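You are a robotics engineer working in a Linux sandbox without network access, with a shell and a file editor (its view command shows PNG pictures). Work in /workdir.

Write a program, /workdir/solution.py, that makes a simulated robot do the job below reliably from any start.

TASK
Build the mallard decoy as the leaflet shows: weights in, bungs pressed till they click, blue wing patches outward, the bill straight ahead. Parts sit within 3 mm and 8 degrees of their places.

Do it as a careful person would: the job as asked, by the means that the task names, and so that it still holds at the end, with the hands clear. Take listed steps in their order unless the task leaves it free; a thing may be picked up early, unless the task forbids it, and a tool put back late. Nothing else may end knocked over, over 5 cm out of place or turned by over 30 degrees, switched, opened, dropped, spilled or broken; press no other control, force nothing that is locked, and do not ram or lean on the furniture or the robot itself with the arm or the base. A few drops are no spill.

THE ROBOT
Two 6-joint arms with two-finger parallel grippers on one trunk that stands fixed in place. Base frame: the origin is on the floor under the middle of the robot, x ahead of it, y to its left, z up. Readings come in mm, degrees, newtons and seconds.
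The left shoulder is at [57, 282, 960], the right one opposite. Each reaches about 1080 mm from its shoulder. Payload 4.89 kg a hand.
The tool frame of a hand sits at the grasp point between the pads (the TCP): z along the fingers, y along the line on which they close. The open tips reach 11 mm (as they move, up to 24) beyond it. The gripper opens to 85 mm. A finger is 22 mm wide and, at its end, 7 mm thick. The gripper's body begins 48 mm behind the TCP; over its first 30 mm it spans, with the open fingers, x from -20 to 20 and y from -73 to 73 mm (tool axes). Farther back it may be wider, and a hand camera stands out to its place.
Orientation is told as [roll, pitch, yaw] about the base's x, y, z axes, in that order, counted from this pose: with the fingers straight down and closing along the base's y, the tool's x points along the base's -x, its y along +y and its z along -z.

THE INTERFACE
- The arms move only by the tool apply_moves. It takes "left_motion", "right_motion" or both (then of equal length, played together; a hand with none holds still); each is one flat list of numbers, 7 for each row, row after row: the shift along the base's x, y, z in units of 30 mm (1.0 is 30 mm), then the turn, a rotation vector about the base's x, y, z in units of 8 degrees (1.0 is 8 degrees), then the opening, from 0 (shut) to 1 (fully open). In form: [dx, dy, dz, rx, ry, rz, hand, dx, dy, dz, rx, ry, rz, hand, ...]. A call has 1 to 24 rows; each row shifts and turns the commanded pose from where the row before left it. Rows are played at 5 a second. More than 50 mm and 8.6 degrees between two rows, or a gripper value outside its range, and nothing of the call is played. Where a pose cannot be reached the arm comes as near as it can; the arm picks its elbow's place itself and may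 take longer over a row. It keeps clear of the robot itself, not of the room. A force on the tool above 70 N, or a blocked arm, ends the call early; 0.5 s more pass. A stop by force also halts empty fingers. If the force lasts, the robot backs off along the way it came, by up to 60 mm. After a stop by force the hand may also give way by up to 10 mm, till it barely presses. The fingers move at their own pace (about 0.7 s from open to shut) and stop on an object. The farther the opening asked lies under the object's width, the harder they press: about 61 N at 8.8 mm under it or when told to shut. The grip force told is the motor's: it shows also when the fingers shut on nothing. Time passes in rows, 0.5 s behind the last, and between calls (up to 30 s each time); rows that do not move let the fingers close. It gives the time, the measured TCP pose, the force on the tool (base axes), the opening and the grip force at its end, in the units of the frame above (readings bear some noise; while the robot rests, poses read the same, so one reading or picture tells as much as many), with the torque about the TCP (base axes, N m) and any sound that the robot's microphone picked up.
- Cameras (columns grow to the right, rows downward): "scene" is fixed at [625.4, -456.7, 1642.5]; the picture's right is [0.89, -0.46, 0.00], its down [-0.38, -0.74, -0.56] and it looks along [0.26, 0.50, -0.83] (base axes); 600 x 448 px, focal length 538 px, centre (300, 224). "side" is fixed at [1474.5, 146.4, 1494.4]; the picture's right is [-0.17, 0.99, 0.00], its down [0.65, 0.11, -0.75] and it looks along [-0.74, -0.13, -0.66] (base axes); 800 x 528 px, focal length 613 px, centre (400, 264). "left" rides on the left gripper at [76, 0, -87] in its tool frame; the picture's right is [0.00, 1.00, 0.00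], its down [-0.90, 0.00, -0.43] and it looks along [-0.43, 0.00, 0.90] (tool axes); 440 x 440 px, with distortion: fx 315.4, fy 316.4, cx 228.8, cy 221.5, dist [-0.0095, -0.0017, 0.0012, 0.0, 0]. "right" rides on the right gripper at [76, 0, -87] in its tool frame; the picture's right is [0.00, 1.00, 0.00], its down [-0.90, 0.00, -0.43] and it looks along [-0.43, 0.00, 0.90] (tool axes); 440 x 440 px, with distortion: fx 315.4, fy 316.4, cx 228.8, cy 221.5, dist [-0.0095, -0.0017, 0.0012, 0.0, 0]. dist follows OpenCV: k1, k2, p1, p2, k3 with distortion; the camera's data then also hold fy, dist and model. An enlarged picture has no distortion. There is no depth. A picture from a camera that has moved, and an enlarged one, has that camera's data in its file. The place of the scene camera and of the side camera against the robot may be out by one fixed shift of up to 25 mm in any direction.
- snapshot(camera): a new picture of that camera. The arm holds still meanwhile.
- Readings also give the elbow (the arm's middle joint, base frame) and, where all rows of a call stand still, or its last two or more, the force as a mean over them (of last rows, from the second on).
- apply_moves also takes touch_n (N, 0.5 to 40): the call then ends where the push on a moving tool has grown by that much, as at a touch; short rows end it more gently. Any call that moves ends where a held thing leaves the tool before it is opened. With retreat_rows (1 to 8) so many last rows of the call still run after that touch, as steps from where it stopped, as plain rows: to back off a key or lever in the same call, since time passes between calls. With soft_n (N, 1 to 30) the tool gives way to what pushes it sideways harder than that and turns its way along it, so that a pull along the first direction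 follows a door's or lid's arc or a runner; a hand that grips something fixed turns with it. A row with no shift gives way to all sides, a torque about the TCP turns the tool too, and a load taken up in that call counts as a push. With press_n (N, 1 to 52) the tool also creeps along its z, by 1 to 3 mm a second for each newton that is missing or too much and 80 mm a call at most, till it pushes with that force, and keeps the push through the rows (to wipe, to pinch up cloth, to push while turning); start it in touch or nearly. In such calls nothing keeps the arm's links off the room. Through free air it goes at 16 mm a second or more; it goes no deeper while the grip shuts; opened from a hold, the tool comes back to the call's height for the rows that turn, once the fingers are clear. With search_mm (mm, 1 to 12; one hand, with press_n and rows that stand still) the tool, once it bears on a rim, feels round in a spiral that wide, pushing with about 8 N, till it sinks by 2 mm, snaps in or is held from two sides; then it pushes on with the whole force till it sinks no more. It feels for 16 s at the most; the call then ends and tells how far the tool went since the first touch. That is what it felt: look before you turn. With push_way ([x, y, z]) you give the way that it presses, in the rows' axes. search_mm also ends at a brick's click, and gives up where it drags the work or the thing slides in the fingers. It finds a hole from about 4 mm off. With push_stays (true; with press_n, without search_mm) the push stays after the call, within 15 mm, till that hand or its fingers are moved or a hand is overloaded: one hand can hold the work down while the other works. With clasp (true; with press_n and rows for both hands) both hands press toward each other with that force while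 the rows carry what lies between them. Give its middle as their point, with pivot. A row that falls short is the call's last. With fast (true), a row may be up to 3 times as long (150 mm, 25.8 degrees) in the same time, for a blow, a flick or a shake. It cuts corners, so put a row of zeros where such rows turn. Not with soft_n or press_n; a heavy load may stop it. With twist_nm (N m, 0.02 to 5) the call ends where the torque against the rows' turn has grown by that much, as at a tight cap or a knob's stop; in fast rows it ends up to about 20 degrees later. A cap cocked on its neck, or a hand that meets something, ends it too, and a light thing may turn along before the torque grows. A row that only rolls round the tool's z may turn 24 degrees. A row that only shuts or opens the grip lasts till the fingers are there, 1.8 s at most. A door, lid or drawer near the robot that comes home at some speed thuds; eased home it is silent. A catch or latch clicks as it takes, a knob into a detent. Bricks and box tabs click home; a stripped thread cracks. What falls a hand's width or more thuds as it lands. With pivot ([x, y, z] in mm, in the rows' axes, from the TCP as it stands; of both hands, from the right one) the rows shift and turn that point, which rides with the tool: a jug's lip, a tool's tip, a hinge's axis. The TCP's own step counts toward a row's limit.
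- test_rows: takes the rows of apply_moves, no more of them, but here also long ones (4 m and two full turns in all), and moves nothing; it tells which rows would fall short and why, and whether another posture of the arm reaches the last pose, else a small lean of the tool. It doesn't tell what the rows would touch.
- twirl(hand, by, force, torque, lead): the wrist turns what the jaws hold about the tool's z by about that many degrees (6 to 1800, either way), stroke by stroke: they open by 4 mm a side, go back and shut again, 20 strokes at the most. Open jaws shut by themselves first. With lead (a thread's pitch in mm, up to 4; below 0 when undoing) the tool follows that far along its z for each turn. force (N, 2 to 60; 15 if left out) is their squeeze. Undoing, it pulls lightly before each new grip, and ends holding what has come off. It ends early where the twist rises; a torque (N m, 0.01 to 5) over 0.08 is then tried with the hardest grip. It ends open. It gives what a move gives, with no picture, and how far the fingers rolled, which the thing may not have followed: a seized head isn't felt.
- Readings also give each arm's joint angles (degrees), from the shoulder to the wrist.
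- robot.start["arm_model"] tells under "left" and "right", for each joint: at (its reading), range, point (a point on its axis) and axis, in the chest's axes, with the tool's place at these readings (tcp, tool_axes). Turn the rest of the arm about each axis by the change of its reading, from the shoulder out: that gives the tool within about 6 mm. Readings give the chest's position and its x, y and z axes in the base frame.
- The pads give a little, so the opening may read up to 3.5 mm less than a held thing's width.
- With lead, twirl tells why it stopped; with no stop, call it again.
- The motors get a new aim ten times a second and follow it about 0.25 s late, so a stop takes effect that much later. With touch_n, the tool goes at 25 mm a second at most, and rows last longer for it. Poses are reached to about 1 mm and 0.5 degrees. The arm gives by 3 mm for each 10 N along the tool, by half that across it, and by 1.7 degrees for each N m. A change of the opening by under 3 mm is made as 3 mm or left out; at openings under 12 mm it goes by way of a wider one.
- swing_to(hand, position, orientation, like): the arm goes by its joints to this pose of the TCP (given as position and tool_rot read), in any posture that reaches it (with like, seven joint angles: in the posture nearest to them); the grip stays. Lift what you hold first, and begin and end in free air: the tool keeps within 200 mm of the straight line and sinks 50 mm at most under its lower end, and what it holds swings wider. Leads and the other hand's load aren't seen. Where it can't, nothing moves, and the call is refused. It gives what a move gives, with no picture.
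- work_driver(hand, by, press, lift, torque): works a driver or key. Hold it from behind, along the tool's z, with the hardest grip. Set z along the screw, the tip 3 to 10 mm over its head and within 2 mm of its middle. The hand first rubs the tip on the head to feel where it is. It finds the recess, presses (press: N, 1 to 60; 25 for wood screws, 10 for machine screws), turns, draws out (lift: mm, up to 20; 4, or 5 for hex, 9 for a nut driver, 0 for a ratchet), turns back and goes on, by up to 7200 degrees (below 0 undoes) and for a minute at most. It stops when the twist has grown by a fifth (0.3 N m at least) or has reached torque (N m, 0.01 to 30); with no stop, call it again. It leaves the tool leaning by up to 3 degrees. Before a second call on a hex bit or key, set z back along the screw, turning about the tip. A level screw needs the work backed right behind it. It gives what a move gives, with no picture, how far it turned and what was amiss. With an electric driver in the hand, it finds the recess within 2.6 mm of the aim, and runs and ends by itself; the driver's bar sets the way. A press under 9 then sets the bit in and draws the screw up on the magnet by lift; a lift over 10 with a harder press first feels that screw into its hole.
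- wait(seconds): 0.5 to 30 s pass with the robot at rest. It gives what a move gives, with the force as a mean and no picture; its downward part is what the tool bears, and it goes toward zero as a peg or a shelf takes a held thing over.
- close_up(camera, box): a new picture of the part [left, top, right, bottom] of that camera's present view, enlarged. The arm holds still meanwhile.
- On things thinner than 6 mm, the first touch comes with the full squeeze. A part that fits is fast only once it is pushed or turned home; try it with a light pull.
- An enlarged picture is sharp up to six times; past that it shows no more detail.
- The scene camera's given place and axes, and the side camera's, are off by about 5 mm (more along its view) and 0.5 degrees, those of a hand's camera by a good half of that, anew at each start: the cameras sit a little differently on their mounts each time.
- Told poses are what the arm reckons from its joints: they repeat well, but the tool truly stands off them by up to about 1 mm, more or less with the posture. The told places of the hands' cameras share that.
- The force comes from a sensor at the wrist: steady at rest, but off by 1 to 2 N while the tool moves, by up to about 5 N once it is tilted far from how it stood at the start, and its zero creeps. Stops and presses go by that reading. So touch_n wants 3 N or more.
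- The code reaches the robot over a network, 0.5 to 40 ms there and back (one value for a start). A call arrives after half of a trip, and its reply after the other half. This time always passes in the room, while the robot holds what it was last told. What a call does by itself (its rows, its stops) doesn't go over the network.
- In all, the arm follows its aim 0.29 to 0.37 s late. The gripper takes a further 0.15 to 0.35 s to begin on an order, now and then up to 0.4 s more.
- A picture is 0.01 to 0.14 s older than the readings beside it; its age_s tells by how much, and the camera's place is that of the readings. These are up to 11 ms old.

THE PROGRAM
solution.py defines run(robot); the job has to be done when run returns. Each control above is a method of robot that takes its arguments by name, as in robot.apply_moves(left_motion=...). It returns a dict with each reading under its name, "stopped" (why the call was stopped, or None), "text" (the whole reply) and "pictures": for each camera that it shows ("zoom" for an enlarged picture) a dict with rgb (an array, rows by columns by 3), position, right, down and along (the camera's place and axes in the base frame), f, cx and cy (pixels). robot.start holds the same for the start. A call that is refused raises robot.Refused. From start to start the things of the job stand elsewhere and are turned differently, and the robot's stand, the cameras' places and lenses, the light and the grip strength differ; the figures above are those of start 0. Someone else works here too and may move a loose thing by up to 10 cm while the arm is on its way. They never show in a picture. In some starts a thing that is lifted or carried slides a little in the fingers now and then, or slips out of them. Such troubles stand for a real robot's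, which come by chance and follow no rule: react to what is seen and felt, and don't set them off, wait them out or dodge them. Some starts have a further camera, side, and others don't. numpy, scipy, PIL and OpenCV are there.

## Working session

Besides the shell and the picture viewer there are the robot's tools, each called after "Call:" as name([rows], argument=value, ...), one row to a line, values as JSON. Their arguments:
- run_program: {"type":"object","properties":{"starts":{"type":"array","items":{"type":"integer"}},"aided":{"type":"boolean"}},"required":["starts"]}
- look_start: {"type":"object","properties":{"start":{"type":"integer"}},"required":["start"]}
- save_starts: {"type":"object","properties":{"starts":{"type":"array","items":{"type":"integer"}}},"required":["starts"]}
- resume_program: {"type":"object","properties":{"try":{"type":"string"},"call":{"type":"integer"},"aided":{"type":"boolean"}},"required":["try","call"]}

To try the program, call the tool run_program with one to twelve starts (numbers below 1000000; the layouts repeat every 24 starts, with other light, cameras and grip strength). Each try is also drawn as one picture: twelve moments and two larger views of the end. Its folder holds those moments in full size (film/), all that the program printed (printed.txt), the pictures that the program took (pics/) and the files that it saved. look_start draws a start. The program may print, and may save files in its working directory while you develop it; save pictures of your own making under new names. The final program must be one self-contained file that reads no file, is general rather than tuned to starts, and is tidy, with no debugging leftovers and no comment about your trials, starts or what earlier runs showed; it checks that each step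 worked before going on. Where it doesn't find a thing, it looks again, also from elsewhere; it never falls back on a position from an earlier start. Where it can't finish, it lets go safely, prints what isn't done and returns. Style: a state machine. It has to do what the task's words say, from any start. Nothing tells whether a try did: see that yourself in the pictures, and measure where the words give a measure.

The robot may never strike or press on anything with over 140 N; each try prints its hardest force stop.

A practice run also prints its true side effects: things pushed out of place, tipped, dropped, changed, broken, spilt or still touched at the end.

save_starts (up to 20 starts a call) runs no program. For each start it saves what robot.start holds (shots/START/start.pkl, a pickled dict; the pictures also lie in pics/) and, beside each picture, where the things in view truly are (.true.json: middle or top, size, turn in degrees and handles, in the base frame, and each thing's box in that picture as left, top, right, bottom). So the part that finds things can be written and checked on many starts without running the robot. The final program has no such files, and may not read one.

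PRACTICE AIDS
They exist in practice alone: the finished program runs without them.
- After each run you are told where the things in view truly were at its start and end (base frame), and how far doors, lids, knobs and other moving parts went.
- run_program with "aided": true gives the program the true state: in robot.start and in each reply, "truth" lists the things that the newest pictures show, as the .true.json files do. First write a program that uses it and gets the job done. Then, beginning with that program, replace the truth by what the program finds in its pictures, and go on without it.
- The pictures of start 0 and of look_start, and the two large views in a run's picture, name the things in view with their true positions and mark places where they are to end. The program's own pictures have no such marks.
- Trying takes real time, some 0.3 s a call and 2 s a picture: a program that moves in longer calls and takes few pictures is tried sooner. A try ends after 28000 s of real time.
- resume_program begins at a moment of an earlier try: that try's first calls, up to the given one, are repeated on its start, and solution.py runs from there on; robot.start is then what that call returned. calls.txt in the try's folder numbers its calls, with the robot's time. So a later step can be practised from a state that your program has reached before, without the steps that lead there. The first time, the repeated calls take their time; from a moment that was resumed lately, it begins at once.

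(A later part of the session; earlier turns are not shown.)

```bash
cd /workdir; cat src/07*
```

```text
# ---------------------------------------------------------------------------------- the state machine

class State(Enum):
    CALIBRATE = auto()    # find how the hand cameras sit
    SURVEY = auto()       # look over the whole table
    PEER = auto()         # look for weights that have fallen into the bores
    PLAN = auto()         # choose what to do next
    EXAMINE = auto()      # find how a part lies, from close by
    DRAG = auto()         # draw a part out of a tight spot
    FETCH = auto()        # go over the part and measure it
    GRASP = auto()
    CARRY = auto()        # measure the part in the fingers and take it on its way
    HAND_OVER = auto()
    SET_DOWN = auto()
    ALIGN = auto()        # measure the body and bring the part over its seat
    SEEK_BODY = auto()    # the body is not where it was
    SEAT = auto()
    CHECK = auto()        # measure the part that was let go
    PRESS = auto()        # push a tight part home with the finger tips
    RECOVER = auto()      # after a mishap
    INSPECT = auto()      # look the finished decoy over
    FINISH = auto()
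    GIVE_UP = auto()
    END = auto()


MOST_VISITS = {State.SURVEY: 8, State.PLAN: 60, State.CARRY: 30}    # within one step; to other states 15
LIGHT_PUSH, PINCHED_PUSH, FIRM_PUSH = [12], [24, 32, 32], [12, 24, 32, 40, 46, 52, 52]
STATIONS = [[(760, 460, -15, 10), (830, 330, -10, 10), (830, 220, -75, -20), (860, 20, -60, -15)],
            [(770, 440, 0, 0), (860, 400, -8, 0), (860, 230, -18, 0), (860, 60, -30, 0)]]    # x, y, spin, lean


class Builder:
    """Each state is the method of its name, and returns the next state."""

    def __init__(self, robot):
        self.robot, self.world = robot, World()
        self.arms = [Arm(robot, "left"), Arm(robot, "right")]
        self.arm = self.arms[0]    # the arm at work
        self.step = STEPS[0]       # the step in hand, its part and the plan for it
        self.part = self.job = None
        self.pressed = set()       # the steps whose part has clicked or has had the full push
        self.visits = Counter()

    def run(self, state=State.CALIBRATE):
        while state is not State.END:
            self.visits[len(self.world.seated), state] += 1
            if self.tries(state) > MOST_VISITS.get(state, 15):
                state = State.GIVE_UP
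            note(f"== {state.name} {self.step.kind.name}", self)  # dev
            try:
                state = getattr(self, state.name.lower())()
            except Mishap:
                state = State.RECOVER
            except self.robot.Refused:
                note(traceback.format_exc())  # dev
                state = State.GIVE_UP

    def tries(self, state):
        return self.visits[len(self.world.seated), state]

    # ------------------------------------------------------------------ moves

    def go(self, arm, goal, opening=None):
        arm.move(*route(self.world, arm, goal), opening=opening, rest=2, pace=28 if arm.load else 40)
        distance, angle = apart(arm.pose, goal)
        if arm.stopped or distance > 5 or angle > 4:
            note(f"astray {distance:.1f} {angle:.1f} {arm.stopped} {arm.reply['text'][:600]}")  # dev
            self.arm = next((each for each in self.arms if each.load), arm)
            raise Mishap

    def travel(self, arm, goal, opening=None):
        """Takes the other arm out of the way, and this one to the goal."""
        for other in self.arms:
            if other is not arm and apart(other.pose, other.parking)[0] > 20:
                self.go(other, other.parking)
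        self.arm = arm
        self.go(arm, goal, None if arm.load else opening)

    def close_on(self, hold, part, *path):
        """Leads the open fingers round the part and shuts them; tells whether they hold it."""
        arm = hold.arm
        arm.move(*path, pace=10, touch_n=6, rest=2)
        note(f"at grasp: off {untwist(inv(path[-1]) @ arm.pose)} force {arm.force} {arm.stopped}")  # dev
        if apart(arm.pose, path[-1])[0] < 2.5:
            held = inv(arm.pose) @ part.pose
            arm.move(opening=0)
            note(f"shut: {arm.opening} of {hold.width:.1f} force {arm.force} {untwist(inv(path[-1]) @ arm.pose)}")  # dev
            if abs(arm.opening - hold.width) < 3.5:
                arm.load = Thing(part.kind, held)
                return True
            arm.move(opening=hold.width + PICK_SWEEP)
        return False

    def let_go(self):
        """Opens the fingers and takes them clear of the part."""
        arm = self.arm
        self.part, arm.load = arm.carried(), None
        self.world.loose.append(self.part)
        arm.move(opening=arm.opening + RELEASE_SWEEP, rest=2)
        arm.move(*way_out(arm.pose), pace=15, rest=2)

    def weigh_load(self):
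        arm, part = self.arm, self.arm.carried()
        return Planner(self.world, self.arms, self.step, part, part.pose, Hold(arm, inv(arm.load.pose), arm.opening))

    def set_aside(self):
        """Plans to be rid of the part in the fingers, however it may be held."""
        self.job = self.weigh_load().aside()
        return State.SET_DOWN if self.job.errand else State.GIVE_UP

    def over_seat(self, height):
        """The tool pose that holds the load over its seat, its underside at this height."""
        spin = heading(self.world.on_body(self.arm.carried().pose)) if self.arm.load.kind.is_round else 0
        return self.world.seat(self.step, height) @ turn(z=spin) @ inv(self.arm.load.pose)

    def load_height(self):
        return self.world.on_body(self.arm.carried().pose)[2, 3]

    def settle(self):
        """Tells whether a part that fits loosely is down on its seat.  One that has cocked in the
        fingers on its way is set straight and lowered again."""
        arm, step = self.arm, self.step
        for _ in range(3):
            self.measure_load(self.look_at_seat(45))
            height = self.load_height()
            if height < step.let_go + 2.5 or height > step.meets - 1.5:
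                return height < step.let_go + 2.5
            note(f"settle from {untwist(inv(self.world.body.pose @ step.seat(DECK)) @ arm.carried().pose)}")  # dev
            arm.move(self.over_seat(height + 1), pace=3, rest=2)
            arm.lower(height - step.let_go + 3)
        return False

    # ------------------------------------------------------------------ looks

    def look_around(self, thing, distance, count):
        """Takes a camera to one side of the thing after the other; yields the arm at each."""
        arms = [self.arm] if self.arm.load else self.arms
        options = [(*vantages(self.world, arm, thing, distance, count), arm) for arm in arms]
        cost, tools, arm = min(options, key=lambda option: option[0])
        note(f"look around {[round(o[0], 1) for o in options]}")  # dev
        for tool in tools if np.isfinite(cost) else []:
            self.travel(arm, tool, FULLY_OPEN)
            yield arm

    def look_at_seat(self, reach):
        around_seat = moved(self.world.body.pose @ self.step.seat(DECK), circle(reach, 0))
        return self.arm.look(np.r_[around_seat, self.arm.carried().points()] if self.arm.load else around_seat)

    def measure_load(self, view):
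        """Fits the held part, also where it has slid in the fingers; tells whether it could."""
        arm, part, best = self.arm, self.arm.carried(), Fit(None, -1)
        pivot = arm.pose @ shift(z=finger_tip(arm.opening) - 6)
        for doubt in ((0.5, 0.4, 0.5, 1, 1, 1.5), (3, 0.5, 3, 3, 10, 4), (6, 1, 6, 4, 25, 6)):
            if best.support < 0.85:
                fit = fit_outline([(view, part.kind.shape)], part.pose, doubt, pivot, self.world.blockers())
                best = fit if fit.support > best.support + 0.1 else best
                note(f"load {doubt[0]}: {fit.support:.2f} n {fit.count} {untwist(inv(pivot) @ fit.pose @ inv(part.pose) @ pivot)}")  # dev
        note("load", view=view, fit=(part.kind, best.pose, self.world.blockers()))  # dev
        if best.support > 0.42:
            arm.load.pose = inv(arm.pose) @ best.pose
        return best.support > 0.42

    def measure_body(self, view, doubt):
        """Fits the body; tells whether it is there.  A second look at little of it changes nothing."""
        world, (shape, others) = self.world, self.world.landmarks()
        if self.arm.load:
            others.append((self.arm.load.kind.shape, self.arm.carried().pose))
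        guess = shift(*world.body.pose[:3, 3]) @ turn(z=heading(world.body.pose))
        pivot = guess @ self.step.seat(DECK)
        fit = fit_outline([(view, shape)], guess, np.array([1, 1, 0.4, 0, 0, 0.5]) * doubt, pivot, others)
        note(f"body {doubt}: {fit.support:.2f} n {fit.count} {untwist(inv(pivot) @ fit.pose @ inv(guess) @ pivot)} z {fit.pose[2, 3]:.1f}", view=view, fit=(BODY, fit.pose, others))  # dev
        if fit.count < 45:
            return doubt < 2
        if fit.support > 0.5:
            world.body.pose = fit.pose
            world.level(fit.pose[2, 3])
        return fit.support > 0.5

    def measure_seated(self, view, step, heights, *without):
        """The best fit for a part that should be on its seat at one of these heights."""
        doubt = (0.7, 0.7, 1.5, 1, 1, 0) if step.kind.is_round else (1, 1, 1.5, 1, 1, 3)
        best, others = Fit(None), self.world.blockers(*without)
        for height in heights:
            fit = fit_outline([(view, step.kind.shape)], self.world.body.pose @ step.seat(height), doubt, None, others)
            best = fit if fit.count > 10 and fit.support > best.support + 0.06 else best
        if best.count:  # dev
            note(f"seated: {best.support:.2f} n {best.count} {untwist(inv(self.world.body.pose @ step.seat()) @ best.pose)}", view=view, fit=(step.kind, best.pose, others))  # dev
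        return best

    # ------------------------------------------------------------------ states

    def calibrate(self):
        for arm in self.arms:
            if not arm.calibrate():
                arm.move(shift(x=120, z=max(1130 - arm.pose[2, 3], 0)) @ arm.pose)
                arm.calibrate()
        return State.SURVEY

    def survey(self):
        world, views, again = self.world, [], self.world.body is not None
        if self.tries(State.SURVEY) % 3 == 0:
            world.loose, world.phantoms = [], []
        for stations in STATIONS[::1 if self.tries(State.SURVEY) % 2 else -1]:
            may_lie = again or bool(views)
            for arm, (x, y, spin, lean) in product(sorted(self.arms, key=lambda arm: arm is not self.arm), stations):
                camera = shift(x, arm.side * y, BENCH_HEIGHT + 450) @ turn(y=-lean, z=arm.side * spin) @ SQUARE_ON
                self.travel(arm, camera @ inv(arm.mount), FULLY_OPEN)
                views.append(arm.look())
                note("survey", view=views[-1])  # dev
            if take_stock(world, views, may_lie):
                break
        compare(self)  # dev
        if not (world.body and world.body.is_sure):
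            return State.SURVEY
        return State.PEER if again and self.step.kind is WEIGHT else State.PLAN

    def peer(self):
        world = self.world
        for step in world.open_steps():
            if step.kind is WEIGHT:
                mouth = Thing(BUNG, world.body.pose @ step.seat(DECK))
                for arm in self.look_around(mouth, 230, 1):
                    self.step, view = step, arm.look(mouth.points(), margin=70)
                    if self.measure_body(view, 3) and shows_weight(world, view, step):
                        world.seated[step] = step.seat()
        return State.PLAN

    def plan(self):
        world, steps = self.world, self.world.open_steps()
        if not steps:
            return State.INSPECT
        self.step = steps[0]
        steps = [step for step in steps if step.kind is self.step.kind]
        parts = [part for part in world.loose if part.kind is self.step.kind]
        if not world.body.is_sure or len(parts) < len(steps):
            return State.SURVEY
        for self.part in parts:
            if not self.part.is_sure:
                return State.EXAMINE
        for step, self.part in product(steps, parts):
            where = world.on_body(self.part.pose)
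            home = step in self.pressed or not step.tight or not step.clicks and where[2, 3] < step.home + 1
            if step.is_met(where) and home:
                world.loose.remove(self.part)
                world.seated[step] = where
                return State.PLAN
            if step.tight and step.is_begun(where):
                self.step = step
                return State.PRESS
        options = [(plan_pick(world, self.arms, self.step, part), part) for part in parts]
        options = [(plan, part) for plan, part in options if plan.errand]
        if not options:
            self.job = plan_drag(world, self.arms, self.part)
            return State.DRAG if self.job.errand else State.SURVEY
        self.job, self.part = min(options, key=lambda option: option[0].cost - 300 * (option[1].middle()[2] > world.table + DECK))
        self.part.pose = self.job.start
        note(f"plan {self.job.hold.arm.name} {self.job.errand} cost {self.job.cost:.1f} part {untwist(self.part.pose)} grip {untwist(self.job.hold.grip @ inv(FINGERS_DOWN))}")  # dev
        return State.FETCH

    def examine(self):
        world, part, wide_views, close_views = self.world, self.part, [], []
        for arm in self.look_around(part, 230, 3):
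            wide_views.append(arm.look())
            note("examine wide", view=wide_views[-1])  # dev
            close_views.append(arm.look(part.points(), margin=22))
            note("examine close", view=close_views[-1])  # dev
        if not (wide_views and identify(world, part, wide_views, close_views)):
            world.loose.remove(part)
            world.phantoms.append(part)
        compare(self, part)  # dev
        return State.PLAN

    def drag(self):
        job, arm = self.job, self.job.hold.arm
        way = job.goal @ inv(job.start)
        self.travel(arm, shift(z=APPROACH) @ job.start @ job.hold.grip, 0)
        arm.move(shift(z=8) @ job.start @ job.hold.grip, pace=15, touch_n=5, rest=0)
        if arm.lower(12, force=4):
            note(f"drag from {arm.pose[:3, 3]} by {way[:3, 3]} force {arm.force}")  # dev
            arm.move(way @ arm.pose, pace=3, press_n=float(np.clip(arm.unloaded + 5, 1, 12)), push_way=DOWN)
            note(f"dragged to {arm.pose[:3, 3]} force {arm.force}")  # dev
            self.part.pose = way @ self.part.pose
        arm.move(shift(z=APPROACH) @ arm.pose, pace=10)
        self.part.is_sure = False
        return State.PLAN

    def fetch(self):
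        hold, part = self.job.hold, self.part
        self.travel(hold.arm, way_out(part.pose @ hold.grip)[1], hold.width + PICK_SWEEP)
        view, others = hold.arm.look(part.points(), margin=14), self.world.blockers(part)
        spin = 0 if part.kind.is_round and tilt(part.pose) < 10 else 5
        fit = fit_outline([(view, part.kind.shape)], part.pose, (5, 5, 1.5, 0.2, 0.2, spin), shift(*part.middle()), others)
        note(f"fetch: {fit.support:.2f} n {fit.count} {untwist(inv(part.pose) @ fit.pose)}", view=view, fit=(part.kind, fit.pose, others))  # dev
        if fit.support < 0.5:
            self.world.missed.append(part.pose @ hold.grip)
            part.is_sure = False
            return State.PLAN
        distance, angle = apart(part.pose, fit.pose)
        part.pose = fit.pose
        return State.PLAN if distance > 5 or angle > 5 else State.GRASP

    def grasp(self):
        arm, part, tool = self.arm, self.part, self.part.pose @ self.job.hold.grip
        if self.close_on(self.job.hold, part, *way_out(tool)[::-1], tool):
            self.world.loose.remove(part)
            arm.move(shift(z=APPROACH) @ arm.pose, pace=15, rest=2)
            return State.CARRY
        arm.move(*way_out(arm.pose), pace=15)
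        self.world.missed.append(tool)
        part.is_sure = False
        return State.PLAN

    def carry(self):
        arm, step = self.arm, self.step
        if not any(self.measure_load(arm.look(arm.carried().points(), margin)) for margin in (8, 30)):
            return self.set_aside()
        self.job = self.weigh_load().best()
        note(f"carry {self.job.errand} cost {self.job.cost:.1f}")  # dev
        if self.job.errand is not Errand.SEAT:
            return {Errand.SET_DOWN: State.SET_DOWN, Errand.HAND_OVER: State.HAND_OVER}.get(self.job.errand, State.GIVE_UP)
        over = shift(z=step.meets - step.let_go + 35) @ self.job.goal @ self.job.hold.grip
        self.travel(arm, seat_vantage(self.world, arm, self.world.body.pose @ step.seat(DECK), over))
        return State.ALIGN

    def hand_over(self):
        giver, hold, taker = self.arm, self.job.taker, self.job.taker.arm
        meeting, planned = self.job.goal @ self.job.hold.grip, giver.load.pose
        self.travel(giver, meeting @ shift(z=-STAND_OFF))
        self.go(taker, self.job.goal @ hold.grip @ shift(z=-STAND_OFF), hold.width + PICK_SWEEP)
        giver.move(meeting, pace=15, rest=2)
        measured = self.measure_load(giver.look(giver.carried().points()))
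        distance, angle = apart(planned, giver.load.pose)
        if not measured or distance > 2 or angle > 4:
            giver.move(giver.pose @ shift(z=-STAND_OFF), pace=15)
            return State.CARRY
        part, views = giver.carried(), []
        for way in (STAND_OFF - 10, 35):
            taker.move(part.pose @ hold.grip @ shift(z=-way), pace=15, rest=2)
            views.append(taker.look(part.points()))
            note("taker", view=views[-1])  # dev
        fit = polished(views, part.kind.shape, part, (1.5, 1.5, 1.5, 1, 1, 1), [(hand_shape(round(giver.opening)), giver.pose)])
        note(f"taker sees {fit.support:.2f} n {fit.count} {untwist(inv(part.pose) @ fit.pose)}", view=views[-1], fit=(part.kind, fit.pose, []))  # dev
        part.pose = fit.pose if fit.support > 0.45 else part.pose
        tool = part.pose @ hold.grip
        if self.close_on(hold, part, tool @ shift(z=-30), tool):
            self.arm, giver.load = taker, None
            giver.move(opening=giver.opening + RELEASE_SWEEP, rest=2)
        for arm in sorted(self.arms, key=lambda arm: arm is self.arm):
            arm.move(arm.pose @ shift(z=-STAND_OFF), pace=15, rest=2)
        return State.CARRY

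    def set_down(self):
        arm, goal, planned = self.arm, self.job.goal, self.arm.load.pose
        self.travel(arm, shift(z=35) @ goal @ inv(planned))
        measured = self.measure_load(arm.look(arm.carried().points()))
        distance, angle = apart(planned, arm.load.pose)
        if measured and (distance > 3 or angle > 5):
            return State.CARRY
        if measured:
            arm.move(shift(z=12) @ goal @ inv(arm.load.pose), pace=15, rest=2)
        arm.lower(arm.carried().points()[:, 2].min() - self.world.table + (4 if measured else 15), force=4)
        note(f"set down: {arm.stopped} {untwist(arm.carried().pose)}")  # dev
        self.let_go()
        where = self.part.pose
        self.part.is_sure = measured and tilt(where) < 4 and abs(where[2, 3] - self.world.table) < 4
        if self.part.is_sure:
            self.part.pose = shift(*where[:2, 3], self.world.table) @ turn(z=heading(where))
        return State.PLAN

    def align(self):
        arm, height, planned = self.arm, self.step.meets + 7, self.arm.load.pose
        for doubt in (4, 1, 1, 1):
            view = arm.look() if doubt > 1 else self.look_at_seat(45)
            measured = self.measure_load(view)
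            distance, angle = apart(planned, arm.load.pose)
            if not measured or distance > 3 or angle > 5:
                break
            if not self.measure_body(view, doubt):
                return State.SEEK_BODY
            distance, angle = apart(arm.pose, self.over_seat(height))
            note(f"align off {distance:.2f} {angle:.2f}")  # dev
            if distance < 1.5 and angle < 2:
                return State.SEAT
            arm.move(self.over_seat(height + 20 * (distance > 35)), self.over_seat(height), pace=15, rest=2)
        arm.move(shift(z=25) @ arm.pose, pace=15, rest=2)
        return State.CARRY

    def seek_body(self):
        views = []
        for arm in self.look_around(self.world.body, 400, 3):
            views.append(arm.look())
            views[-1].in_the_way.append((arm.load.kind.shape, arm.carried().pose))
            note("seek", view=views[-1])  # dev
        return State.CARRY if views and find_body(self.world, views) else self.set_aside()

    def seat(self):
        arm, step, clicks = self.arm, self.step, self.arm.clicks
        arm.move(self.over_seat(step.meets + 3), rest=2)
        note(f"over: {untwist(inv(self.world.body.pose @ step.seat(DECK)) @ arm.carried().pose)}")  # dev
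        arm.lower(self.load_height() - step.let_go + 2.5)
        note(f"seat: {arm.stopped} height {self.load_height() - DECK:.2f} want {step.let_go - DECK:.1f} F {arm.force}")  # dev
        if self.load_height() > step.let_go + 1.2:
            arm.press(LIGHT_PUSH)
        if self.load_height() > step.meets - 0.7:
            arm.feel_for_hole()
        if step.tight:
            entered = self.load_height() < step.meets - 0.7
            if entered:
                arm.press(PINCHED_PUSH, np.inf if step.clicks else self.load_height() - step.home)
        else:
            entered = self.settle()
        note(f"seated at {untwist(inv(self.world.body.pose @ step.seat(DECK)) @ arm.carried().pose)}")  # dev
        if not entered:
            arm.move(shift(z=step.meets + 30 - self.load_height()) @ arm.pose, pace=10)
            return State.CARRY
        self.pressed -= {step}
        if arm.clicks > clicks:
            self.pressed.add(step)
        self.let_go()
        return State.CHECK

    def check(self):
        world, step, part, view = self.world, self.step, self.part, self.look_at_seat(70)
        part.is_sure = False
        if not self.measure_body(view, 1.5):
            return State.SURVEY
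        if step.kind is RING:
            dowel = self.measure_seated(view, DOWEL_STEP, [DOWEL_STEP.home], DOWEL_STEP)
            if dowel.support > 0.6:
                world.seated[DOWEL_STEP] = world.on_body(dowel.pose)
        sunk = step.kind is WEIGHT
        fit = self.measure_seated(view, step, [step.let_go] if sunk else np.arange(step.home, step.meets, 4), part)
        if fit.support > (0.75 if sunk else 0.5):
            part.pose, part.is_sure = fit.pose, True
        elif sunk:
            world.loose.remove(part)
            if not shows_weight(world, view, step):
                return State.PEER
            world.seated[step] = step.seat()
        return State.PLAN

    def press(self):
        world, step, part = self.world, self.step, self.part
        top, height = shift(z=part.kind.shape.points[:, 2].max()), world.on_body(part.pose)[2, 3]
        hold = plan_touch(self.arms, world.relief(part), [world.body.pose @ step.seat(step.let_go) @ top])
        if not hold:
            return State.GIVE_UP
        arm, grip = hold.arm, top @ hold.grip
        self.travel(arm, world.body.pose @ step.seat(height + 35) @ grip, 0)
        if not self.measure_body(self.look_at_seat(70), 3):
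            return State.SURVEY
        arm.move(world.body.pose @ step.seat(height + 5) @ grip, pace=15, rest=2)
        arm.lower(height - step.home + 8)
        arm.press(FIRM_PUSH)
        part.pose = world.body.pose @ step.seat(world.on_body(arm.pose @ inv(grip))[2, 3])
        note(f"pressed to {untwist(inv(world.body.pose @ step.seat(DECK)) @ arm.pose @ inv(grip))}")  # dev
        self.pressed.add(step)
        arm.move(shift(z=APPROACH) @ arm.pose, opening=40, pace=15, rest=2)
        return State.CHECK

    def recover(self):
        arm = self.arm
        arm.move(shift(z=APPROACH) @ arm.pose, pace=15, rest=2)
        return State.CARRY if arm.load else State.SURVEY

    def inspect(self):
        world, verdicts = self.world, {step: [] for step in STEPS if not step.kind.is_round}
        for arm in self.look_around(world.body, 380, 2):
            view = arm.look(world.body.points(), margin=40)
            if not self.measure_body(view, 2):
                return State.SURVEY
            for step, met in verdicts.items():
                fit = self.measure_seated(view, step, [step.home], step)
                met.append(fit.support > 0.45 and step.is_met(world.on_body(fit.pose)))
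        amiss = [step for step, met in verdicts.items() if met and not any(met)]
        for step in amiss:
            world.loose.append(Thing(step.kind, world.body.pose @ world.seated.pop(step), is_sure=False))
        return State.PLAN if amiss else State.FINISH

    def finish(self):
        self.travel(self.arm, self.arm.parking)
        print("The decoy is built.")
        return State.END

    def give_up(self):
        with suppress(Mishap, self.robot.Refused):
            if self.arm.load and self.set_aside() is State.SET_DOWN:
                self.set_down()
            if self.arm.load:
                self.arm.lower(self.arm.carried().points()[:, 2].min() - self.world.table + 5, force=4)
                self.let_go()
        with suppress(Mishap, self.robot.Refused):
            self.travel(self.arm, self.arm.parking)
        print("Not done:", ", ".join(step.kind.name for step in self.world.open_steps()) or "the last inspection")
        return State.END


def run(robot):
    Builder(robot).run()
```

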